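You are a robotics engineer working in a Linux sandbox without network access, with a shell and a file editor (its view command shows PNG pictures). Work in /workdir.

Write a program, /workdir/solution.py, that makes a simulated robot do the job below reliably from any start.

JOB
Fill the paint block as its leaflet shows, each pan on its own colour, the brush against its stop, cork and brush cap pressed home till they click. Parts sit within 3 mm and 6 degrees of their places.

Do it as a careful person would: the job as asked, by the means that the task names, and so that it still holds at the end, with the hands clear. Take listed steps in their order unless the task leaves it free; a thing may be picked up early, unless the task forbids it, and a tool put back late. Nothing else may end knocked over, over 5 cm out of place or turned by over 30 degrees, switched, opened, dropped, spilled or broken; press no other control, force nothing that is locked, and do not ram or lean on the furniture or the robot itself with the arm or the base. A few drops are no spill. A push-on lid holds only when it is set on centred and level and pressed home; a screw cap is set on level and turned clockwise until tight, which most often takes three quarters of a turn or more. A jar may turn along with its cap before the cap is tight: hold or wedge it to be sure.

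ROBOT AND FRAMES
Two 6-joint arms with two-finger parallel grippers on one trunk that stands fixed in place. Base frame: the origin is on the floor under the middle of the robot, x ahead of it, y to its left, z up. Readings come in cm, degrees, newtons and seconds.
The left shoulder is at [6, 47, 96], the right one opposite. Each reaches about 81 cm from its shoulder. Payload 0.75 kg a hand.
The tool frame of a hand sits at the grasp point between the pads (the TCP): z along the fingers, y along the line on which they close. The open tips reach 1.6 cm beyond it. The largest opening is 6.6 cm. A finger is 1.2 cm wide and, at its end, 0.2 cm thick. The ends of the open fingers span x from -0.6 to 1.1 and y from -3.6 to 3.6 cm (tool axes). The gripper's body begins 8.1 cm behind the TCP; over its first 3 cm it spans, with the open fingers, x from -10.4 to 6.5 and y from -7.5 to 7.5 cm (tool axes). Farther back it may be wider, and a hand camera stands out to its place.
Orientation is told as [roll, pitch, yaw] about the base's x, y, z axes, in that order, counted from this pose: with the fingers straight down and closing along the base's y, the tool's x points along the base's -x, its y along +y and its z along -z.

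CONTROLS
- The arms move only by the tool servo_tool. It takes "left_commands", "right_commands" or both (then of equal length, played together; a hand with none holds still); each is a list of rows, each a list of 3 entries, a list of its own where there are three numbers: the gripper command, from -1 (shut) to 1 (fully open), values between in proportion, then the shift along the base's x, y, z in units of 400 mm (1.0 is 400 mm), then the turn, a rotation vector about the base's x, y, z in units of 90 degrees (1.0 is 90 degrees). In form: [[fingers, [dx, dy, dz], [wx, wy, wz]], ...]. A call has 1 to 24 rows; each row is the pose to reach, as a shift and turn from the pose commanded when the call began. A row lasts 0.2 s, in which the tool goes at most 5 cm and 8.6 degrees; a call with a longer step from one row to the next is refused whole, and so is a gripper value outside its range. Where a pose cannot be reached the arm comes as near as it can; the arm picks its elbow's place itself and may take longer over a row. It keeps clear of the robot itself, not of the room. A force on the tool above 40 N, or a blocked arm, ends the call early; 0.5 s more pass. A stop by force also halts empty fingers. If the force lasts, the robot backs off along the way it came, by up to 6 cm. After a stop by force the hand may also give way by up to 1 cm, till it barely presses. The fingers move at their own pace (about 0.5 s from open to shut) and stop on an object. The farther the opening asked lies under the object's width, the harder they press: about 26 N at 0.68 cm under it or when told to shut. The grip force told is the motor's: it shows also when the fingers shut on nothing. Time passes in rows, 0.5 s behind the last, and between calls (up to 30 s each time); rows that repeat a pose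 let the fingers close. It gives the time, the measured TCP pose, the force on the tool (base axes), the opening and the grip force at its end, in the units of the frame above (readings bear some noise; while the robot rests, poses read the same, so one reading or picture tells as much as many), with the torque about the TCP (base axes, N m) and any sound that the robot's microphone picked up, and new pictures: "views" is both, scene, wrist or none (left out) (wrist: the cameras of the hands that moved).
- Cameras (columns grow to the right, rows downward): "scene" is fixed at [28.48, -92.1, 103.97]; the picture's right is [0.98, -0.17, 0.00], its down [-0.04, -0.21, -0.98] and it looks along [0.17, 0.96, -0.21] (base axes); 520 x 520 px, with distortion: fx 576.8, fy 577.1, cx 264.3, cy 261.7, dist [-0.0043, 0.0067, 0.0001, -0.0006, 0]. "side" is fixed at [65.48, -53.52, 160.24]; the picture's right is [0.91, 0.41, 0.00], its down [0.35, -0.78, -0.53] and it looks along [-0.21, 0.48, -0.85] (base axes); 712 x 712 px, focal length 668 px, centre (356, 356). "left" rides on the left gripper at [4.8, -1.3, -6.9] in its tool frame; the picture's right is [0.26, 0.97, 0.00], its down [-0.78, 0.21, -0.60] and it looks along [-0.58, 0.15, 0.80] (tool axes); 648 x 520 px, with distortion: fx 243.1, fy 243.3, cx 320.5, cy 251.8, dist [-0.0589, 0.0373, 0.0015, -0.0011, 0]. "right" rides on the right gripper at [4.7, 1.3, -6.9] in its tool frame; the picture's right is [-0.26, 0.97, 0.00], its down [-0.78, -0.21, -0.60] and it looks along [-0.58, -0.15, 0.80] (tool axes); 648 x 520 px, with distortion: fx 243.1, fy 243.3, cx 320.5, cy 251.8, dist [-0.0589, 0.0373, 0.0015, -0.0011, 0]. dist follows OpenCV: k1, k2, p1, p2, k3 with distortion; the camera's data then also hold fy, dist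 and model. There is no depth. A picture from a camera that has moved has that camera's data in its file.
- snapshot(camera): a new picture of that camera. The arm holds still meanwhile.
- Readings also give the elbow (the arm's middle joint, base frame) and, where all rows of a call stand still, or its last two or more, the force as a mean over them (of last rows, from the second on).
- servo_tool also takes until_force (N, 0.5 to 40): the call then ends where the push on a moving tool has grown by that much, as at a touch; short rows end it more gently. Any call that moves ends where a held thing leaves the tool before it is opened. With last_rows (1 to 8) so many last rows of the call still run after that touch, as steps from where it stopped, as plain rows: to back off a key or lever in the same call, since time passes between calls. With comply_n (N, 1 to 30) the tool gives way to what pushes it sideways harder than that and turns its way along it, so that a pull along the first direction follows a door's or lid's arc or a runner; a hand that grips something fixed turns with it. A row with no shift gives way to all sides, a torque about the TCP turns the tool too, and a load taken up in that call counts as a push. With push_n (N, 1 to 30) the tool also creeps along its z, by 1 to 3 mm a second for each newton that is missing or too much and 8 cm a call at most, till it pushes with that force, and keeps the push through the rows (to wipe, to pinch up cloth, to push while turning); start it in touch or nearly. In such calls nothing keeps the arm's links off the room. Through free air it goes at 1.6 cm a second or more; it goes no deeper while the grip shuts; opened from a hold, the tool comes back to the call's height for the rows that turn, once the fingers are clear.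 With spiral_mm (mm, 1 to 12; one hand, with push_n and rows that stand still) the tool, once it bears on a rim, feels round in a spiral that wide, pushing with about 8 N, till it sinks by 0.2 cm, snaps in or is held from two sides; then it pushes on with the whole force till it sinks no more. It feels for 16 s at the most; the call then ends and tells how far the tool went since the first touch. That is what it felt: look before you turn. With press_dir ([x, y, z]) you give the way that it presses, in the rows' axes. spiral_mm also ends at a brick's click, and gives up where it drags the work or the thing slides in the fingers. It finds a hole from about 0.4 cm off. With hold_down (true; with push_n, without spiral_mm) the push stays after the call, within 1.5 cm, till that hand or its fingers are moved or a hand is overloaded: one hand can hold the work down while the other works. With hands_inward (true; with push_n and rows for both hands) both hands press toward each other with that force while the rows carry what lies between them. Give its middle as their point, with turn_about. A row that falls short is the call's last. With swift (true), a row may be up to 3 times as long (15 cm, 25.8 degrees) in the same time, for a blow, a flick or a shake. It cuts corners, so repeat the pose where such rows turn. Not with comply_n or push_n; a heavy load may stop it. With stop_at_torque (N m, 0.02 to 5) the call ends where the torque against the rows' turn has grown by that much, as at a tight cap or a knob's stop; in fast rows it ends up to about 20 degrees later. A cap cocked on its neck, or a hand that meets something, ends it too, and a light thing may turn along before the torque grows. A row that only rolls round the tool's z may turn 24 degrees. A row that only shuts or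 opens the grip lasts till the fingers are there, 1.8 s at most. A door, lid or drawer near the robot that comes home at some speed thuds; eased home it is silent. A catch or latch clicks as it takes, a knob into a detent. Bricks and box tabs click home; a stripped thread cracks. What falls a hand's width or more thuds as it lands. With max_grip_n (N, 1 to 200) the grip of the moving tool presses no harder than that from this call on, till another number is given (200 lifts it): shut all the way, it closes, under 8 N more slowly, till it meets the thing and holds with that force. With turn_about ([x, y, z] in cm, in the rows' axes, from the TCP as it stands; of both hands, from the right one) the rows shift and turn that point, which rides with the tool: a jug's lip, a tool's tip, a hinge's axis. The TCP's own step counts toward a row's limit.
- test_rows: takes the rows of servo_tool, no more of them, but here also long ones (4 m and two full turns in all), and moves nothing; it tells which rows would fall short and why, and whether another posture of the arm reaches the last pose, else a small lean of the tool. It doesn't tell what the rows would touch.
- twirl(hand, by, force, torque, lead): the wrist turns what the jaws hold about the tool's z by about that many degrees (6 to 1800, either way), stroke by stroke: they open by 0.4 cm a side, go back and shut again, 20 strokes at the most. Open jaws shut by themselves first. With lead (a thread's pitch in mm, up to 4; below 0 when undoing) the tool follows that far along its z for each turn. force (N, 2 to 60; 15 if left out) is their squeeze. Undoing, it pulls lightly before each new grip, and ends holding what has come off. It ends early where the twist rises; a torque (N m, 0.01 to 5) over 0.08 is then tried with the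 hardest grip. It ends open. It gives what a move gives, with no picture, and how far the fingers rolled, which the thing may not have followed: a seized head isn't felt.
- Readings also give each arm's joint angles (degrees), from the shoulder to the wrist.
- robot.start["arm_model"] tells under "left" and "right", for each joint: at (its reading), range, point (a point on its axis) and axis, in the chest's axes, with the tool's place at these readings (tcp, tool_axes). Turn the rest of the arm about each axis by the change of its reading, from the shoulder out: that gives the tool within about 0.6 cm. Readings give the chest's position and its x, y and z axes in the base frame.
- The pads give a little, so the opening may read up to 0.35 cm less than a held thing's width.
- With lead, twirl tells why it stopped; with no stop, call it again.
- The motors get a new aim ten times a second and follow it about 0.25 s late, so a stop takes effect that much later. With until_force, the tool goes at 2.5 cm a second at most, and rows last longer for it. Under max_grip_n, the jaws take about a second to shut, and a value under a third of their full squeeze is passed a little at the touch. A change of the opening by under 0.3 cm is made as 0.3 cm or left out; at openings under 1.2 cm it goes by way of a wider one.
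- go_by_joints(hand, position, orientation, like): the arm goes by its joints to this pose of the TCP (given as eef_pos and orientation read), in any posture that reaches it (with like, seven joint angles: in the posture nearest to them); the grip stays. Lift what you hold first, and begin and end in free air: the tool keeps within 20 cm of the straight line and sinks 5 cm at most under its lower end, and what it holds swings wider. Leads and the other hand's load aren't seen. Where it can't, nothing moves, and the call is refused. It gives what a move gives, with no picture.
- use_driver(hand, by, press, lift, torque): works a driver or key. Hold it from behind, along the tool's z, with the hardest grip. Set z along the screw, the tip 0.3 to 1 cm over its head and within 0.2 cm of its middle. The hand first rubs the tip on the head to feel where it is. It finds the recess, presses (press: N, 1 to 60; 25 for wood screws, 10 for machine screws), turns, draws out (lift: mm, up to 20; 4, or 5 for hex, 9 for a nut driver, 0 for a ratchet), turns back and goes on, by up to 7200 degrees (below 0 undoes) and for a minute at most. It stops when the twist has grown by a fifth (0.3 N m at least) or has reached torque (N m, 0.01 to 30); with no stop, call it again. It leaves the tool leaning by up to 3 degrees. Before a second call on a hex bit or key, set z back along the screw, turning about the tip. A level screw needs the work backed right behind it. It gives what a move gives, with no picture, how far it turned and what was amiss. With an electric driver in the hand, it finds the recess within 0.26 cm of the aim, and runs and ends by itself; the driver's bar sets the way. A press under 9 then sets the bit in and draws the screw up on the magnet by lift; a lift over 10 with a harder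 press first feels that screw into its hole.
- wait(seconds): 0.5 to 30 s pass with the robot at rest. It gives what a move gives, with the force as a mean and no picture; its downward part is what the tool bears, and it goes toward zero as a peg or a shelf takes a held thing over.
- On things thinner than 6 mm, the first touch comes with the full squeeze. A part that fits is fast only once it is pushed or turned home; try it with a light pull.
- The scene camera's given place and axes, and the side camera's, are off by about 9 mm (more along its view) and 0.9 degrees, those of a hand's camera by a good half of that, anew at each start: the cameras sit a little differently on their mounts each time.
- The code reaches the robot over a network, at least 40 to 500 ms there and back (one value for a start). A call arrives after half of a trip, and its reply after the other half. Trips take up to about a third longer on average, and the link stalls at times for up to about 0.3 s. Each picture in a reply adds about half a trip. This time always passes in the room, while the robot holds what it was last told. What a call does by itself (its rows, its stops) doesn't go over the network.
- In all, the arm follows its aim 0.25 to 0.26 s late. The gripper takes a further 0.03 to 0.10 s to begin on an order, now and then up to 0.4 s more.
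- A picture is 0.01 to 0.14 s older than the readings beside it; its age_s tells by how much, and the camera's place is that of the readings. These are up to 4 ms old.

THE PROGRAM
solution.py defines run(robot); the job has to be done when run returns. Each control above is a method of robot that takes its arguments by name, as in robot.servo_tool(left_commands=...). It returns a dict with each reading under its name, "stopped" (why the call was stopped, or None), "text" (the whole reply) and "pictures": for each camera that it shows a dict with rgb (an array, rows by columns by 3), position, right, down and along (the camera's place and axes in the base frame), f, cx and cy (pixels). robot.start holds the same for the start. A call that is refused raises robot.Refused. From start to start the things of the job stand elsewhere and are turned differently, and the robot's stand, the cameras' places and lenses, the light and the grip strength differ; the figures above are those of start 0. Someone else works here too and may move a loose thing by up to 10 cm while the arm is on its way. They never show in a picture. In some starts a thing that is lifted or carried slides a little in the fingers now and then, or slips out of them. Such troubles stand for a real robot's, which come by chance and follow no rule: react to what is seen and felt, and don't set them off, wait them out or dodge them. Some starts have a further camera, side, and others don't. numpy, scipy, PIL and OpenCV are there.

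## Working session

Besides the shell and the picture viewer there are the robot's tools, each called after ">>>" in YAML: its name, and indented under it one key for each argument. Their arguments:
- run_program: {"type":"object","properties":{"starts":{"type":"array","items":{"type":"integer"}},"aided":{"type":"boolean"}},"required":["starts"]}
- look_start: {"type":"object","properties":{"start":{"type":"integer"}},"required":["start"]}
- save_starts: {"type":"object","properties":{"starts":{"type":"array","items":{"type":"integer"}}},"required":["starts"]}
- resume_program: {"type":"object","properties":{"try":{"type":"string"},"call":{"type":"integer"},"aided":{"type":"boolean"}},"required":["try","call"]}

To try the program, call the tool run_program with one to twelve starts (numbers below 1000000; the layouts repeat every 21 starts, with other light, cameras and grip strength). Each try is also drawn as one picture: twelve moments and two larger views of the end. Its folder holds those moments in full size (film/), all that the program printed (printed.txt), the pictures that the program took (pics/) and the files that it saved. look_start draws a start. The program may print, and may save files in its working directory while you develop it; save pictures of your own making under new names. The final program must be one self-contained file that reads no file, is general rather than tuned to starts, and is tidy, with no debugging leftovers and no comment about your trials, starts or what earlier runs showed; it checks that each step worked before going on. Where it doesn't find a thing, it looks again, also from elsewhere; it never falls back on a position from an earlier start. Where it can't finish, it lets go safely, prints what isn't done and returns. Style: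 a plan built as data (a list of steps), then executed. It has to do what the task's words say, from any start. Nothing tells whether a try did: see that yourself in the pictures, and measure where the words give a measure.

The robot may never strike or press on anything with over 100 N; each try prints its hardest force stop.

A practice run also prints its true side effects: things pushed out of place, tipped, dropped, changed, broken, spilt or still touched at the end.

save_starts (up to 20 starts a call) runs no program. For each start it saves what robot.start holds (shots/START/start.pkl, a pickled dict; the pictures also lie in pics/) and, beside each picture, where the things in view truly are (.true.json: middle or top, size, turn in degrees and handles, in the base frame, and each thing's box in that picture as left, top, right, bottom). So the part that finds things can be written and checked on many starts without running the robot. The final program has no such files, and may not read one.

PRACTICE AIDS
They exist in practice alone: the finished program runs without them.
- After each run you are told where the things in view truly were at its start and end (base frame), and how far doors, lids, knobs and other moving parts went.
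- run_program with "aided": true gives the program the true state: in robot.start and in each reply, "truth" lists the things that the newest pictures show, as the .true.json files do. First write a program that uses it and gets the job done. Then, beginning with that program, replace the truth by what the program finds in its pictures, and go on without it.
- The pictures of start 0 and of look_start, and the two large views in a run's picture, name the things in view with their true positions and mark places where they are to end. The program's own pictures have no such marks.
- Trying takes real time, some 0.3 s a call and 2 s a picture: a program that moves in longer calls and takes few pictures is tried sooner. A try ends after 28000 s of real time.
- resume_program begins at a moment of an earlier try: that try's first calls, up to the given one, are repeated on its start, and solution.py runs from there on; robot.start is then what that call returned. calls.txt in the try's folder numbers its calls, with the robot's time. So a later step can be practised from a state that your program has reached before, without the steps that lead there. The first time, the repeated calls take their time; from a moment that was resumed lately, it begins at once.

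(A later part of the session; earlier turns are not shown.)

```bash
cd /workdir && cat src/g_bench.py src/h_scene.py
```

```text
# ---------------------------------------------------------------- a map of the table

CELL = 0.25
MAP_LOW, MAP_HIGH = np.array([20.0, -70.0]), np.array([92.0, 56.0])
MAP = np.stack(np.meshgrid(*map(np.arange, MAP_LOW, MAP_HIGH, [CELL] * 2), [TABLE], indexing="ij"), -1)[:, :, 0]
CLUTTER = 2.5                                           # the height taken for whatever is not known
LEAFLET_SLOPE = 2.3


def cells(points):
    index = np.clip(np.rint((points[..., :2] - MAP_LOW) / CELL), 0, np.array(MAP.shape[:2]) - 1).astype(np.int32)
    return index[..., 0], index[..., 1]


def disc(radius):
    return cv2.getStructuringElement(cv2.MORPH_ELLIPSE, (2 * round(radius / CELL) + 1,) * 2)


def grown(layer, radius):
    return cv2.dilate(layer.astype(np.float32), disc(radius))


def room_in(free):
    """How far each cell is from the nearest one that is not free."""
    return cv2.distanceTransform(free.astype(np.uint8), cv2.DIST_L2, 5) * CELL


def relief_of(bodies):
    """The heights over the table of convex bodies, each given by points that span it."""
    heights = np.zeros(MAP.shape[:2], np.float32)
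    for points in sorted(bodies, key=lambda points: points[:, 2].max()):
        outline = cv2.convexHull(np.stack(cells(points)[::-1], -1))
        cv2.fillConvexPoly(heights, outline, float(points[:, 2].max() - TABLE))
    return heights


def headroom(relief, tools, points):
    """How far the lowest of a hand's points stays above a relief, for each of the tool's poses."""
    world = points @ np.swapaxes(tools[..., :3, :3], -1, -2) + tools[..., None, :3, 3]
    return (world[..., 2] - TABLE - relief[cells(world)]).min(-1)


def paper_white(colours, cloth):
    ratios = np.log((colours + 1) / np.minimum(COLOURS["dish"] * cloth / CLOTH, 255))
    return (np.ptp(ratios, axis=-1) < 0.12) & (ratios.mean(-1) > -0.45)


class Bench:
    """Where the table's cloth is free of everything but the kit, and how high the other things stand."""

    def __init__(self, views, kit):
        seen, bare, white = np.zeros((3,) + MAP.shape[:2])
        for view in views:
            pixels = view.pixels(MAP)
            shown = view.clear(pixels) & (norm(MAP - view.pose[:3, 3], axis=-1) < 48)
            seen += shown
            bare += shown * sample(view.bare.astype(np.float32), pixels)
            white += shown * paper_white(sample(view.smooth, pixels), view.cloth)
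        kit = relief_of(kit)
        paper = (white > 0.4 * seen) & (grown(kit, 0.5) == 0)
        _, labels, stats, _ = cv2.connectedComponentsWithStats(
            cv2.morphologyEx(paper.astype(np.uint8), cv2.MORPH_OPEN, disc(0.5)))
        paper = (stats[:, cv2.CC_STAT_WIDTH] * CELL > 12)[labels] & (labels > 0) & (MAP[..., 0] > 50)
        self.leaflet = np.maximum.accumulate(paper).cumsum(0).astype(np.float32) * CELL * LEAFLET_SLOPE
        cloth = (bare > 0.3 * seen) | (grown(kit, 1.5) > 0) | (grown(kit, 3.0) > CLUTTER)
        self.cloth = (cv2.morphologyEx(cloth.astype(np.uint8), cv2.MORPH_CLOSE, disc(0.75)) > 0) & (self.leaflet == 0)
        self.front = np.percentile(MAP[..., 0][bare > 0.5 * seen + 0.5], 1)
        self.cloth &= MAP[..., 0] > self.front
        self.clutter = ~self.cloth & (MAP[..., 0] > self.front + 1.5)


def hand_points(opening, margin=0.0):
    """Points on the fingers, the gripper's body and its cameras, in the tool's frame."""
    points = []
    for rise in (0, 0.4, 0.8, 1.3, 2, 3, 4.5, 6.5):
        xs = np.linspace(-0.24 - 0.35 * rise - margin, 0.76 + 0.2 * rise + margin, 4)
        ys = opening / 2 + np.array([0, 0.25 + 0.42 * rise + margin])
        points += [(x, side * y, TIP[2] - rise) for x in xs for y in ys for side in (-1, 1)]
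    points += [(x, y, -7.8 + margin) for x in (-3.5, 0, 3.5) for y in np.linspace(-7.5, 7.5, 7)]
    points += [(x, y, z + margin) for y in (-2.5, 0, 2.5)
               for x, z in ((-10.7 - margin, -11), (-10.7 - margin, -7.8), (-7, -7.8), (5.3, -6.2), (6.5, -7.8))]
    return np.array(points)


def crowding(tools, relief, opening):
    """A cost for each of the tool's poses that grows as the hand comes near other things; endless if they touch."""
    return sum(np.where(headroom(relief, tools, hand_points(opening, margin)) < -0.3, cost, 0.0)
               for margin, cost in ((0.2, np.inf), (0.55, 12.0), (1.0, 4.0)))


def cheapest(arm, tools, costs, relief, opening, reserve=0.0):
    """Of these poses of the tool, the cheapest that the arm reaches with its hand clear: its cost and index."""
    spare = arm.spare(tools)
    costs = np.where(spare > reserve, costs + 30 * np.maximum(0.2 - spare, 0) + crowding(tools, relief, opening), np.inf)
    reached = (k for k in np.argsort(costs) if costs[k] < np.inf and arm.joints_for(tools[k]) is not None)
    best = next(reached, None)
    return (np.inf, None) if best is None else (costs[best], best)
# ---------------------------------------------------------------- keeping track of the table

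BLOCK_BODY = box_corners((*-BLOCK_HALF, -BLOCK_HEIGHT), (*BLOCK_HALF, 0))

# Where each hand looks over the table from (x, y, lean in degrees), and where it waits.
LOOKOUTS = {"left": [(39, 28, 10), (50, 28, 30), (49, 6, 30), (39, 6, 10)],
            "right": [(39, -36, 10), (50, -36, 30), (49, -10, 30), (39, -10, 10)]}
PARKING = {"left": (30, 36, 92), "right": (30, -36, 92)}
DROOP = {"pot": 2.2, "cap": 1.5}                        # room under the parts that can hang far out of the fingers


class Scene:
    """What is known of the table, and the arms' ways of looking at it and moving over it."""

    def __init__(self, robot):
        self.arms = self.left, self.right = [Arm(robot, side) for side in LOOKOUTS]
        self.survey = self.bench = None
        self.station = None                             # the place that the block has been drawn to
        self.mouth_known = False                        # whether the cap's pose has its ends the right way round
        self.loose = {}                                 # poses of the parts that lie about
        self.lost = {}                                  # last poses of the parts that are not where they were
        self.seated = set()                             # names of the parts that are home
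        self.stuck = set()                              # names of the parts that could not be set aside

    @property
    def block(self):
        return self.survey.block

    def home(self, name):
        return self.block @ HOMES[name]

    def bodies(self, names=SIZES):
        poses = dict({name: self.home(name) for name in self.seated}, **self.loose)
        return [carry(pose, body_points(name)) for name, pose in poses.items() if name in names]

    def relief(self, *without):
        """The heights of all things over the table, leaving out the named ones."""
        if self.bench is None:
            return np.full(MAP.shape[:2], 2 * CLUTTER, np.float32)
        bodies, clutter = self.bodies(set(SIZES) - set(without)), self.bench.clutter
        if "block" not in without:
            bodies += [carry(self.block, body) for body in [BLOCK_BODY] + FITTINGS]
        if "brush" in without and "brush" in self.loose:
            clutter = clutter & (grown(relief_of(self.bodies(["brush"])), 4.0) == 0)
        return np.maximum(np.maximum(self.bench.leaflet, clutter * np.float32(CLUTTER)), relief_of(bodies))

    def on_block(self, point, margin=0.0):
        return (abs(carry(inv(self.block), point)[:2]) < BLOCK_HALF + margin).all()

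    # ------------------------------------------------------------ moving

    def park(self, arm):
        if not arm.parked:
            point = np.array(PARKING[arm.side], float)
            self.travel(arm, tool_at(point, arm.bearing(point), 0.15), alone=False)
            arm.parked = True

    def travel(self, arm, goal, alone=True, look=False):
        """Up, across and down to a pose, as low as the things on the way allow. The other arm leaves first."""
        if alone:
            self.park(self.right if arm is self.left else self.left)
        relief, start = grown(self.relief(), 0.8), arm.pose
        if norm(gap(start, goal)[:2]) > 5:
            relief = np.maximum(relief, CLUTTER)
        points = hand_points(arm.reading("grip_width") if arm.part else max(arm.width, arm.reading("grip_width")))
        if arm.part:
            body, down = carry(arm.held, body_points(arm.part)), -goal[2, :3] * DROOP.get(arm.part, 0)
            points = np.vstack([points, body, body + down])
        for level in np.arange(min(start[2, 3], goal[2, 3]), TABLE + 26, 0.75):
            ends = [arm.within_reach(shifted(pose, UP * (level - pose[2, 3]))) if level > pose[2, 3] else pose
                    for pose in (start, goal)]
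            first, last = arm.joints_for(ends[0], arm.joints), arm.joints_for(ends[1])
            first = arm.joints if ends[0] is start else first
            if first is None or last is None:
                continue
            across = np.linspace(first, last, 2 + int(abs(last - first).max() / np.radians(1.2)))
            if headroom(relief, np.array([arm.pose_at(joints) for joints in across]), points).min() > 0.7:
                up = [] if ends[0] is start else arm.line(ends[0], 1.2) + [first]
                down = [] if ends[1] is goal else [last] + arm.line(goal, 1.2, last)
                steps = np.ceil((abs(last - first) / np.radians([3.5, 4, 6, 7, 7, 7])).max())
                ease = np.linspace(0, 1, int(steps) + 3)[1:, None]
                across = list(first + (last - first) * (ease + 3 * ease ** 2 - 2 * ease ** 3) / 2)
                return arm.follow(up + across + down, rest=2 if look else 1, look=look)
        raise Trouble(f"the {arm.side} arm has no free way there")

    def view_from(self, arm, point, distance, lean=15, swerve=0):
        """Goes to where the hand's camera sees a point from about this far and this side, and takes a picture."""
        ways = [(pitch, side) for pitch in range(0, 55, 5) for side in range(-45, 46, 15)]
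        tools = np.array([tool_at(point, arm.bearing(point) + np.radians(side), np.radians(pitch))
                          @ frame(origin=(-1, 0, -distance)) for pitch, side in ways])
        costs = abs(np.array(ways) - (lean, swerve)) @ (1, 0.5)
        best = cheapest(arm, tools, costs, grown(self.relief(), 1.0) + 1, OPEN)[1]
        if best is None:
            raise Trouble(f"the {arm.side} hand can't get a look there")
        self.travel(arm, tools[best], look=True)
        return hand_view(arm)

    def nearest_arm(self, point):
        return min(self.arms, key=lambda arm: norm(point - arm.chain.shoulder))

    # ------------------------------------------------------------ looking

    def overview(self, arm, shift=(0, 0, 0)):
        """Pictures of the arm's half of the table."""
        views = []
        arm.width = arm.width if arm.part else OPEN
        for x, y, lean in LOOKOUTS[arm.side]:
            tools = (tool_at(np.add((x, y, TABLE + 14.5), shift), 0, pitch) for pitch in np.radians(range(lean, 60, 2)))
            self.travel(arm, next(tool for tool in tools if arm.spare(tool) > 0), look=True)
            if arm.mount is arm.drawn_mount:
                mount, share = find_mount(arm, View(arm.reply["pictures"][arm.side]))
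                arm.mount = mount if share > 0.7 else arm.mount
            views.append(hand_view(arm))
        arm.cloth = commonest_colour(views)
        return views

    def look_over(self):
        """Finds the block, learns the arms' errors from it, finds the parts and maps the table."""
        if self.loose or self.lost or self.seated:
            return
        for arm in self.arms:
            arm.errors = np.zeros_like(arm.errors)
        views = self.overview(self.left) + self.overview(self.right)
        found = search_block(views)
        if found is None:
            views += self.overview(self.right, (-4, 8, 2)) + self.overview(self.left, (-4, -8, 2))
            found = search_block(views)
        if found is None:
            raise Trouble("the block is not in sight")
        self.survey = Survey(self.arms, place_of(found[0].pose @ found[1].pose))
        self.survey.update(*found)
        for view in views:
            if view is not found[0]:
                self.learn_from(view)
        self.map_table(views)
        for arm in (self.right, self.left):
            for distance, lean, swerve in ((15, 10, 0), (11, 30, 30), (10, 10, -30), (12, 30, -15)):
                views.append(self.view_from(arm, self.block[:3, 3], distance, lean, swerve))
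                self.learn_from(views[-1])
        self.map_table(views)
        self.loose = find_parts(views, PARTS, lambda name, point: not self.on_block(point))
        self.lost = {name: None for name in PARTS if name not in self.loose}
        self.map_table(views)

    def learn_from(self, view):
        settle(view)
        fit = fit_block(view, self.block, slack=2.0)
        if fit.share < 0.85:
            place = np.r_[spot_block(view)[:2], self.survey.place[2]]
            if norm(place - self.survey.place) < 8:
                fit = fit_block(view, block_at(place), slack=2.0)
        if fit.share > 0.85 and fit.sought > 160 and not self.survey.update(view, fit):
            raise Trouble("the block has moved")

    def map_table(self, views):
        for view in views:
            settle(view)
            read_colours(view)
        self.bench = Bench(views, [carry(self.block, BLOCK_BODY)] + self.bodies(set(PARTS) - {"brush"}))

    def hiding(self, view):
        """A mask of the parts that may hide some of the block."""
        arm, bodies = view.arm, self.bodies({"pot", "cork", *RODS} & self.seated)
        bodies += [carry(pose, body_points(name, 0.4)) for name, pose in self.loose.items() if self.on_block(pose[:3, 3])]
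        if arm.part:
            bodies.append(carry(view.tool @ arm.held, body_points(arm.part, 0.3)))
        return view.cover([carry(inv(view.pose), body) for body in bodies])

    def track_block(self, view, slack=1.0):
        """Follows the block in a picture. Gives its pose as seen from there, or None if it doesn't show."""
        fit = fit_block(view, self.block, self.seated, self.hiding(view), slack)
        if fit.sought < 45 * slack ** 2 or fit.loose_share < 0.7 or tilt(view.pose @ fit.pose) > 0.12:
            return None
        if not (self.survey.update(view, fit, 0.3 * slack ** 2) or self.survey.update(view, fit, 3.0)):
            return None
        expected, spread = inv(view.pose) @ self.block, np.diag([0.25] * 3 + [0.012] * 3) ** 2
        return view.pose @ nudged(expected, spread @ inv(spread + 4 * fit.covariance) @ gap(expected, fit.pose))

    def find_block(self, arm):
        """Looks for the block around where it was, then all over the table."""
        def pictures():
            for distance, swerve in ((15, 0), (19, 30), (19, -30)):
                yield [self.view_from(arm, self.block[:3, 3], distance, 20, swerve)]
            for each in self.arms:
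                yield self.overview(each)

        for views in pictures():
            if self.track_block(views[0], slack=2.0) is not None:
                return
            found = search_block(views, self.seated)
            if found:
                self.survey.place = place_of(found[0].pose @ found[1].pose)
                self.survey.loosen(3.0)
                if self.survey.update(*found):
                    return
        raise Trouble("the block is not in sight")

    def look(self, arm):
        """Takes in the picture of the arm's last reply: where the block is, and whether any part has gone."""
        view = hand_view(arm)
        view.block = self.track_block(view)
        read_colours(view)
        for name, pose in list(self.loose.items()):
            if shows(view, name, pose) and not self.on_block(pose[:3, 3], 3.0):
                image = view.cover([carry(inv(view.pose) @ pose, body_points(name, 0.3))], 0) > view.hidden
                if view.bare[image].mean() > 0.9:
                    self.lose(name)
        return view

    def lose(self, name):
        self.lost[name] = self.loose.pop(name)

    def unseat(self, name):
        self.seated.remove(name)
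        self.loose[name] = self.home(name)

    def vacant(self, name, point):
        """Whether a lost part may lie on the table at this point, where nothing else is known to be."""
        last, others = self.lost[name], [pose[:2, 3] for pose in self.loose.values()]
        foreign = last is not None and norm(point[:2] - last[:2, 3]) > 13 and self.bench.clutter[cells(point)]
        return not (foreign or self.on_block(point) or any(norm(point[:2] - other) < 2 for other in others))

    def find_on_block(self, views, name):
        """The pose of a lost part that has come to lie on the block, or None."""
        def free(pose):
            return self.on_block(pose[:3, 3], 1.0) and all(norm(gap(pose, self.home(other))[:3]) > 1.2 for other in self.seated)

        last = [] if self.lost[name] is None else [self.lost[name]]
        heights = TABLE + np.array([2.25] if name in RODS else [1.1, 2.2])
        fits = [fit_seated(view, name, pose) for view in views
                for pose in last + [pose for height in heights for pose in spot_part(view, name, height)] if free(pose)]
        best = max((fit for fit in fits if free(fit.world) and fit.shown > 0.8), key=lambda fit: fit.merit, default=None)
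        return best.world if best and best.merit > 0.45 and best.share > 0.7 else None

    def recognise(self, views):
        """Looks for the lost parts in these pictures."""
        for view in views:
            read_colours(view)
        found = find_parts(views, list(self.lost), self.vacant)
        for name in list(self.lost):
            pose = found[name] if name in found else self.find_on_block(views, name)
            if pose is not None:
                self.loose[name] = pose
                self.mouth_known &= name != "cap"
                del self.lost[name]

    def find_lost(self):
        """Looks for lost parts around where they were, then all over the table."""
        def pictures():
            for pose in [pose for pose in self.lost.values() if pose is not None]:
                arm = self.nearest_arm(pose[:3, 3])
                arm.width = OPEN
                yield [self.view_from(arm, pose[:3, 3] + along(arm.bearing(pose[:3, 3])) * ahead, 15, lean)
                       for ahead, lean in ((2, 25), (-4, 5))]
            for shift in ((0, 0, 0), (-5, 7, -3)):
                for arm in sorted(self.arms, key=lambda arm: arm.parked):
                    yield self.overview(arm, shift)

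        for views in pictures() if self.lost else ():
            self.recognise(views)
            if not self.lost:
                return
        if self.lost:
            raise Trouble(f"not in sight: {', '.join(self.lost)}")
```

```bash
cd /workdir && cat src/i_hands.py src/j_block.py
```

```text
# ---------------------------------------------------------------- picking up and putting down

GRIP_HEIGHTS = dict({name: 0.95 for name in PAINT}, dish=1.0, pot=1.1, cork=1.35)   # of the tips over a part's foot
# Where along a rod it is held, the hand's bearing, and its best lean in degrees.
ROD_GRIPS = {"brush": (-0.6, np.pi, 15), CAPPED: (-0.6, np.pi, 15), "cap": (1.45, 0.0, 0)}
STEEPEST = 33                                           # the tool's greatest lean at a well, degrees
TIPPING_ROOM = 2.3                                      # the reach that it takes to tip a part into its well


def diameter(name):
    return 2 * SIZES[name][0]


def spans(arm, name):
    """Whether the shut fingers stand as far apart as they do on this part."""
    return abs(arm.reading("grip_width") + 0.13 - diameter(name)) < 0.35


def open_for(name):
    return min(diameter(name) + 1.6, OPEN)


def holds_for(name, steepest):
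    """Ways to hold a part, the best first: a cost and the tool's pose in the part's frame."""
    if name in RODS:
        x, bearing, best = ROD_GRIPS[name]
        return [(abs(lean - best), tool_at((x, 0, -0.38), bearing, np.radians(lean)))
                for lean in sorted(range(-15, steepest, 5), key=lambda lean: abs(lean - best))]
    return [(lean, tool_at(GRIP_HEIGHTS[name] * UP, 0, np.radians(lean))) for lean in range(9, steepest + 1, 3)]


def middle(name, pose):
    return carry(pose, UP * (0 if name in RODS else SIZES[name][1] / 2))


def squared(name, pose, yaw):
    """The level pose with this yaw and the same middle."""
    return flat(*(middle(name, pose) - middle(name, np.eye(4))), yaw)


def slipped(name, held):
    """Poses in the tool's frame to which a held part may have slid or swung, each with how unlikely it is."""
    depth = 0 if name in RODS else SIZES[name][1] - carry(inv(held), TIP)[2]
    for swung in range(-60, 61, 10) if name in RODS else (-20, 0, 20):
        pivot = frame(turn(LEFT * np.radians(swung)), TIP) @ frame(origin=-TIP)
        for ahead in (-0.7, 0, 0.7):
            for down in np.arange(0, max(depth, 0) + 0.3, 0.6):
                slid = shifted(held, ahead * AHEAD - down * held[:3, 2])
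                yield 0.002 * abs(swung) + 0.05 * abs(ahead) + 0.02 * down, pivot @ slid


def way_to(arm, name, pose, hold, relief, reserve=0.0):
    """Of the poses that come to the same for a part, the one that suits the arm best with this hold, and its cost."""
    if name in RODS:
        angles = np.arange(-15, 16, 5)
        poses = [squared(name, pose, heading(pose[:3, 0])) @ frame(turn(AHEAD * a)) for a in np.radians(angles)]
    else:
        angles = np.arange(-90, 91, 10)
        poses = [squared(name, pose, arm.bearing(pose[:3, 3]) + a) for a in np.radians(angles)]
    costs = abs(angles) * (2.0 if name in RODS else 0.15)
    cost, best = cheapest(arm, np.array(poses) @ hold, costs, relief, open_for(name), reserve)
    return cost, None if best is None else poses[best]


class Hands(Scene):
    """Takes parts up, carries them and sets them down."""

    def takers(self, name):
        return [self.right] if name in RODS else self.arms

    def berth(self, name):
        """A part's home, the relief that the hand has to clear there, and the reach that it needs to spare."""
        if name in RODS:
            return self.home(name), self.relief("block", *RODS), 0.0
        return self.home(name), self.relief(name, *["pot"] * (name == "cork")), TIPPING_ROOM

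    def grasps(self, arm, name, berth, steepest, reserve):
        """The best grasp that also serves at the berth: cost, arm, the part's pose and the hold on it."""
        relief, best = self.relief(name), (np.inf, arm, None, None)
        for cost, hold in holds_for(name, steepest):
            if cost < best[0]:
                there = way_to(arm, name, berth[0], hold, *berth[1:])[0]
                if there < np.inf:
                    here, pose = way_to(arm, name, self.loose[name], hold, relief, reserve)
                    best = min(best, (cost + there + here, arm, pose, hold), key=lambda grasp: grasp[0])
        return best

    def fetch(self, name):
        """Takes a part in a hold that can also put it home; one that lies badly for that is first set aside."""
        if any(arm.part for arm in self.arms):
            raise Trouble("a hand is not free")
        for _ in range(10):
            self.find_lost()
            if name == "cap" and not self.mouth_known:
                self.find_mouth()
                continue
            berth = self.berth(name)
            cost, arm, pose, hold = min((self.grasps(arm, name, berth, STEEPEST, 0.2) for arm in self.takers(name)),
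                                        key=lambda grasp: grasp[0] + 3 * grasp[1].parked)
            if cost == np.inf:
                self.set_aside(name, self.block)
            elif self.pick(arm, name, pose, hold):
                return arm
        raise Trouble(f"the {name} can't be taken in a way that serves")

    def find_mouth(self):
        """Looks at an end of the cap from the front; the mouth is the dark one."""
        arm, pose = self.right, self.loose["cap"]
        ways = [(end, side, lean) for end in (0, 180) for side in (-30, -15, 0, 15, 30) for lean in (25, 35)]
        tools = np.array([tool_at(pose[:3, 3], heading(pose[:3, 0]) + np.radians(end + side), np.radians(lean))
                          @ frame(origin=(1.0, 0, -4.5)) for end, side, lean in ways])
        best = cheapest(arm, tools, abs(np.array(ways) - (0, 0, 35)) @ (0, 1, 1), self.relief() + 1, OPEN)[1]
        if best is None:
            return self.set_aside("cap", self.block)
        arm.width = OPEN
        self.travel(arm, tools[best], look=True)
        view = self.look(arm)
        self.sight(view, "cap")
        now = self.loose.get("cap")
        if now is not None and norm(gap(pose, now)[:3]) < 1.5 and abs(now[:3, 0] @ pose[:3, 0]) > 0.95:
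            if (view.pose[:3, 3] - now[:3, 3]) @ now[:3, 0] > 0:
                now = now @ flat(0, 0, 0, np.pi)
            self.loose["cap"] = now if shows_mouth(view, now) else now @ flat(0, 0, 0, np.pi)
            self.mouth_known = True

    def free_spots(self, arm, name, near, block, keep_out=np.False_):
        """Poses on the cloth, with costs, for a part on its way to a block that will stand at `block`."""
        radius = SIZES[name][1] / 2 + 0.3 if name in RODS else SIZES[name][0]
        room = room_in(self.bench.cloth & (self.relief(name) == 0) & ~keep_out) - radius
        home = (block @ HOMES[name])[:3, 3]
        onward = np.min([np.maximum(each.lean_for(MAP) - 12, 0) + 3 * max(each.lean_for(home) - 18, 0)
                         for each in self.takers(name)], axis=0)
        costs = (onward + 0.5 * arm.lean_for(MAP) + 12 * np.maximum(2.6 - room, 0)
                 + 0.3 * norm(MAP - near, axis=-1) + np.where(room < 1.3, np.inf, 0))
        for _ in range(6):
            if costs.min() < np.inf:
                point = MAP[np.unravel_index(costs.argmin(), costs.shape)] + UP * (0.65 if name in RODS else 0)
                yield costs.min(), flat(*point, arm.bearing(point) + (np.pi if name in BRUSHES else 0))
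                costs[norm(MAP - point, axis=-1) < 4] = np.inf

    def set_aside(self, name, block, keep_out=np.False_):
        """Moves a part to a free spot that is easy to reach."""
        options, point = [], self.loose[name][:3, 3]
        for arm in self.arms:
            for cost, spot in self.free_spots(arm, name, point, block, keep_out) if arm.lean_for(point) < 58 else ():
                grasp = self.grasps(arm, name, (spot, self.relief(name), 0.5), 54, -0.8)
                if grasp[0] < np.inf:
                    options.append((cost + grasp[0], *grasp[1:], spot))
                    break
        if not options:
            self.stuck.add(name)
            raise Trouble(f"the {name} is out of reach")
        _, arm, pose, hold, spot = min(options, key=lambda option: option[0])
        if self.pick(arm, name, pose, hold):
            self.put_down(arm, [spot])

    def sight(self, view, name):
        """Fits a loose part anew in a close picture; one that is not there counts as lost."""
        if name in self.loose:
            pose = self.loose[name]
            fit = fit_seated(view, name, pose) if self.on_block(pose[:3, 3]) else fit_lying(view, name, pose, 1.2)
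            self.loose[name] = fit.world
            if fit.merit < 0.3:
                self.loose[name] = pose
                self.lose(name)
        if self.lost:
            self.recognise([view])

    def pick(self, arm, name, pose, hold):
        """Takes a part that lies at about this pose. Tells False if a last look shows that it lies elsewhere."""
        height = 1.8 if name in RODS else SIZES[name][1]
        arm.width = open_for(name)
        self.travel(arm, shifted(pose @ hold, UP * (height + 1.5)), look=True)
        before = self.loose[name]
        self.sight(self.look(arm), name)
        if self.lost:
            return False
        now = self.loose[name]
        shift = middle(name, now) - middle(name, before)
        yaw = wrap(heading(now[:3, 0]) - heading(before[:3, 0])) if name in RODS else 0.0
        if norm(shift) > 1.2 or abs(yaw) > 0.2:
            return False
        pose = nudged(pose, np.r_[shift, 0, 0, yaw])
        arm.descend(pose @ hold, height - 0.6)
        self.clasp(arm, name, pose)
        return True

    def clasp(self, arm, name, pose):
        """Shuts the fingers on a part that lies between them."""
        arm.grip(0)
        if not spans(arm, name):
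            raise Trouble(f"the {name} is not between the fingers")
        arm.part, arm.held = name, inv(arm.pose) @ pose
        arm.held[1, 3] = 0
        arm.hold = inv(arm.held)
        del self.loose[name]

    def release(self, arm, play):
        """Opens the fingers by so much."""
        name, arm.part = arm.part, None
        self.loose[name] = arm.pose @ arm.held
        arm.grip(diameter(name) + play)

    def feel(self, view):
        """Fits the held part anew, since it may slide or swing in the fingers. Tells whether it still sits well."""
        arm, name = view.arm, view.arm.part
        if not spans(arm, name):
            raise Trouble(f"the {name} has slipped")
        turns, axes = np.array([1.5, 8, 1.5]), view.tool[:3, :3]
        if name in RODS:
            turns, axes = np.array([0.01, 0.7 if name == "cap" else 2, 1.5]), None
        for slips, freedom in (([(0, arm.held)], turns), (slipped(name, arm.held), turns * (4, 2, 1))):
            fits = [(fit_part(view, name, view.tool @ held, [0.4, 0.06, 0.16], freedom, [0.4, 0, 0.4], axes), doubt)
                    for doubt, held in slips]
            fit, doubt = max(fits, key=lambda pair: pair[0].share - pair[1])
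            if fit.share - doubt > (0.72 if name == "cap" else 0.5 if name in RODS else 0.58):
                arm.held = inv(view.tool) @ fit.world
                slip = gap(inv(arm.hold), arm.held)
                return norm(slip[:3]) < 0.9 and norm(slip[3:]) < np.radians(9)
        return False

    def let_go(self, arm):
        """Opens the fingers, lifts them and takes a picture of the part."""
        name = arm.part
        if name in RODS:
            press({arm: np.zeros(3)})
        self.release(arm, 0.9 if name in BRUSHES else 1.3)
        arm.lift(3.5 if name in RODS else SIZES[name][1] + 1, look=True)

    def put_down(self, arm, spots):
        """Sets the held part down on the first of these spots that the hand can get to. A rod may hang aslant."""
        def hold():
            return arm.hold if name in RODS else inv(arm.held)

        name, relief = arm.part, self.relief()
        poses = (way_to(arm, name, spot, hold(), relief, -0.4)[1] for spot in spots)
        pose = next((pose for pose in poses if pose is not None), None)
        if pose is None:
            raise Trouble(f"there is no room to put the {name} down")
        self.travel(arm, shifted(pose @ hold(), UP * (1.2 + DROOP.get(name, 0))), look=True)
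        self.feel(self.look(arm))
        lowest = carry(pose @ hold() @ arm.held, body_points(name))[:, 2].min()
        arm.move(arm.within_reach(shifted(pose @ hold(), UP * (TABLE - 0.1 - lowest))), 0.3, free=False)
        self.let_go(arm)
        self.sight(self.look(arm), name)

    def recover(self):
        """After a trouble: frees and lifts the hands, and sets down what one of them still holds."""
        for arm in sorted(self.arms, key=lambda arm: arm.part is not None):
            if arm.parked:
                continue
            if arm.part and not spans(arm, arm.part):
                self.lost[arm.part], arm.part = arm.pose @ arm.held, None
            if not arm.part and arm.width == 0 and arm.reading("grip_width") > 0.5:
                arm.grip(arm.reading("grip_width") + 1.3)
            arm.lift(2.5)
            if arm.part:
                self.put_down(arm, (spot for _, spot in self.free_spots(arm, arm.part, arm.pose[:3, 3], self.block)))
# ---------------------------------------------------------------- drawing the block within easy reach

STEADY = np.array([-8.4, BED, 0.0])                     # where the left hand holds the block down
WALLS = [(np.array(WELLS[a][:2]), np.array(WELLS[b][:2]), {a, b}) for a in PAINT for b in PAINT
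         if 0 < norm(np.subtract(WELLS[a], WELLS[b])) < 6.5]


def beyond_block(places, points):
    """How far points lie outside the block when it stands at these places."""
    offsets = (points[:, 0] + 1j * points[:, 1] - (places[..., :1] + 1j * places[..., 1:2])) * np.exp(-1j * places[..., 2:])
    return np.hypot(np.maximum(abs(offsets.real) - BLOCK_HALF[0], 0), np.maximum(abs(offsets.imag) - BLOCK_HALF[1], 0))


def extent(step):
    """How far a step of the block's place moves its edge."""
    return norm(step[..., :2], axis=-1) + 12 * abs(step[..., 2])


def routes_from(place, front):
    """Routes of two straight legs to places where the brush's bed faces the robot: start, corner and end."""
    yaw = np.clip(wrap(place[2] + np.pi / 2), -0.17, 0.17) - np.pi / 2
    yaw = place[2] + wrap(yaw - place[2])
    ends = np.array([(*place[:2], yaw)] + [(x, y, yaw) for x in front + np.arange(9.5, 22, 1.5) for y in range(-16, 9, 2)])
    shares = np.array([(a, b, c) for a in (0, 0.5, 1) for b in (0, 0.5, 1) for c in (0, 0.5, 1)])
    corners = place + shares * (ends[:, None] - place)
    return np.stack(np.broadcast_arrays(place, corners, ends[:, None]), 2)


def course(routes):
    return np.concatenate([np.linspace(routes[..., k, :], routes[..., k + 1, :], 8, axis=-2) for k in (0, 1)], -2)


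class Dragging(Hands):
    """The far wells are at the edge of the arms' reach, so the block is drawn nearer before it is filled."""

    def efforts(self, ends):
        """For each place of the block: the work with each round part if it is left or set aside, and the rest."""
        def lean(arm, point):
            return arm.lean_for(np.array([carry(block_at(end), point) for end in ends]))

        left, aside = {}, {}
        for name in set(GRIP_HEIGHTS) & set(self.loose):
            leans = np.array([lean(arm, HOMES[name][:3, 3]) for arm in self.arms])
            strain = 0.04 * np.maximum(leans - 10, 0) + 0.5 * np.maximum(leans - 20, 0)
            far = np.array([[arm.lean_for(self.loose[name][:3, 3]) > STEEPEST - 3] for arm in self.arms])
            left[name], aside[name] = (strain + far).min(0), strain.min(0) + 1
        rest = sum(0.5 * np.maximum(lean(arm, point) - most, 0) for arm, point, most in (
            (self.right, HOMES["brush"][:3, 3], 12), (self.right, (3, BED, 0), 0), (self.left, STEADY, 28)))
        return left, aside, rest

    def best_route(self):
        """The route that makes the least work in all, and the parts that stand in its way."""
        place = self.survey.place
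        routes = routes_from(place, self.bench.front)
        places = course(routes)
        fixed = (self.relief("block", *(set(SIZES) - {"brush"})) > 0).astype(np.uint8)
        border = MAP[fixed > cv2.erode(fixed, disc(CELL))][::4]
        border = border[norm(border[:, :2] - (place[:2] + (self.bench.front + 12, 0)) / 2, axis=1) < 30]
        room = np.array([beyond_block(each, border).min(-1) for each in places])
        left, aside, rest = self.efforts(routes[:, 0, 2])
        legs = extent(np.diff(routes, axis=2))
        costs = (rest[:, None] + (0.02 * legs + 0.5 * (legs > 1.0)).sum(-1)
                 + 10 * np.maximum(np.minimum(room[..., 0], 1.5) - 0.2 - room.min(-1), 0)
                 + 2 * np.maximum(self.bench.front + 9 - places[..., 0].min(-1), 0))
        blocked = {}
        for name in set(self.loose) - {"brush"}:
            radius = 2.2 if name == "cap" else SIZES[name][0]
            clear = beyond_block(places, self.loose[name][None, :2, 3])[..., 0] - radius
            blocked[name] = clear.min(-1) < np.minimum(clear[..., 0] - 0.2, 0.9)
            costs += np.where(blocked[name], *(each.get(name, np.full(len(rest), usual))[:, None]
                                               for each, usual in ((aside, 2), (left, 0))))
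            costs += 100 * blocked[name] * (name in self.stuck)
        best = np.unravel_index(costs.argmin(), costs.shape)
        return routes[best], [name for name in blocked if blocked[name][best]]

    def draw_block_near(self):
        if self.station is not None and (extent(self.survey.place - self.station) < 4 or len(self.seated) > 6):
            return
        self.find_lost()
        for _ in range(30):
            route, in_way = self.best_route()
            legs = extent(np.diff(route, axis=0))
            if legs.sum() < 1.5:
                self.station = self.survey.place
                return
            if in_way:
                swept_over = relief_of([carry(block_at(place), BLOCK_BODY) for place in course(route)])
                name = max(in_way, key=lambda name: abs(self.loose[name][1, 3]) - self.loose[name][0, 3])
                self.set_aside(name, block_at(route[2]), grown(swept_over, 0.5) > 0)
            else:
                self.drag(route[1] if legs[0] > 1.0 else route[2])
            self.find_lost()
        raise Trouble("the block doesn't come near")

    def best_stroke(self, goal):
        """The pinch of a wall between two wells that takes the block farthest: arm, hold, opening and end place."""
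        places = np.linspace(self.survey.place, goal, 9)
        blocks, relief, strokes = np.array([block_at(place) for place in places]), self.relief("block"), []
        for a, b, names in WALLS:
            for lean in range(-10, 41, 10) if not names & self.seated else ():
                hold = tool_at(np.r_[(a + b) / 2, -0.3], heading(b - a) - np.pi / 2, np.radians(lean))
                tools = blocks @ hold
                crowded = crowding(shifted(tools, UP * 0.3), relief, norm(b - a))
                for arm in self.arms:
                    good = (arm.spare(tools) > 0.6) & (crowded < 10)
                    last = np.argmin(np.r_[good, False]) - 1
                    if last > 0:
                        cost = 0.05 * abs(lean) + 0.1 * norm(a + b) + 0.5 * arm.parked - 0.3 * norm(b - a) - 2 * last
                        strokes.append((cost, arm, hold, norm(b - a) - 0.1, tools[:last + 1], places[last]))
        for _, arm, hold, opening, tools, end in sorted(strokes, key=lambda stroke: stroke[0]):
            joints = [arm.joints_for(tool) for tool in tools]
            if all(each is not None for each in joints) and abs(np.diff(joints, axis=0)).max() < 0.5:
                return arm, hold, opening, end
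        raise Trouble("the block can't be pinched")

    def drag(self, goal):
        """One stroke toward a place."""
        arm, hold, arm.width, end = self.best_stroke(goal)
        before = self.survey.place
        self.travel(arm, shifted(self.block @ hold, UP * 4), look=True)
        if self.look(arm).block is None:
            self.find_block(arm)
            return
        if self.lost or extent(self.survey.place - before) > 2:
            return
        arm.descend(self.block @ hold, 0.8)
        wall = arm.width + 0.1 - 2.9
        if abs(arm.grip(0) - wall) > 0.4:
            raise Trouble("the block's wall is not between the fingers")
        hold = inv(self.block) @ arm.pose
        count = int(extent(end - self.survey.place) / 0.7) + 2
        try:
            arm.follow(arm.through([block_at(place) @ hold for place in np.linspace(self.survey.place, end, count)]),
                       rest=2, free=False)
        finally:
            self.survey.place = place_of(arm.pose @ inv(hold))
            self.survey.loosen(2.0)
        press({arm: np.zeros(3)})
        arm.grip(wall + 2)
        arm.lift(5, look=True)
        if self.track_block(hand_view(arm), slack=2.0) is None:
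            self.find_block(arm)
```

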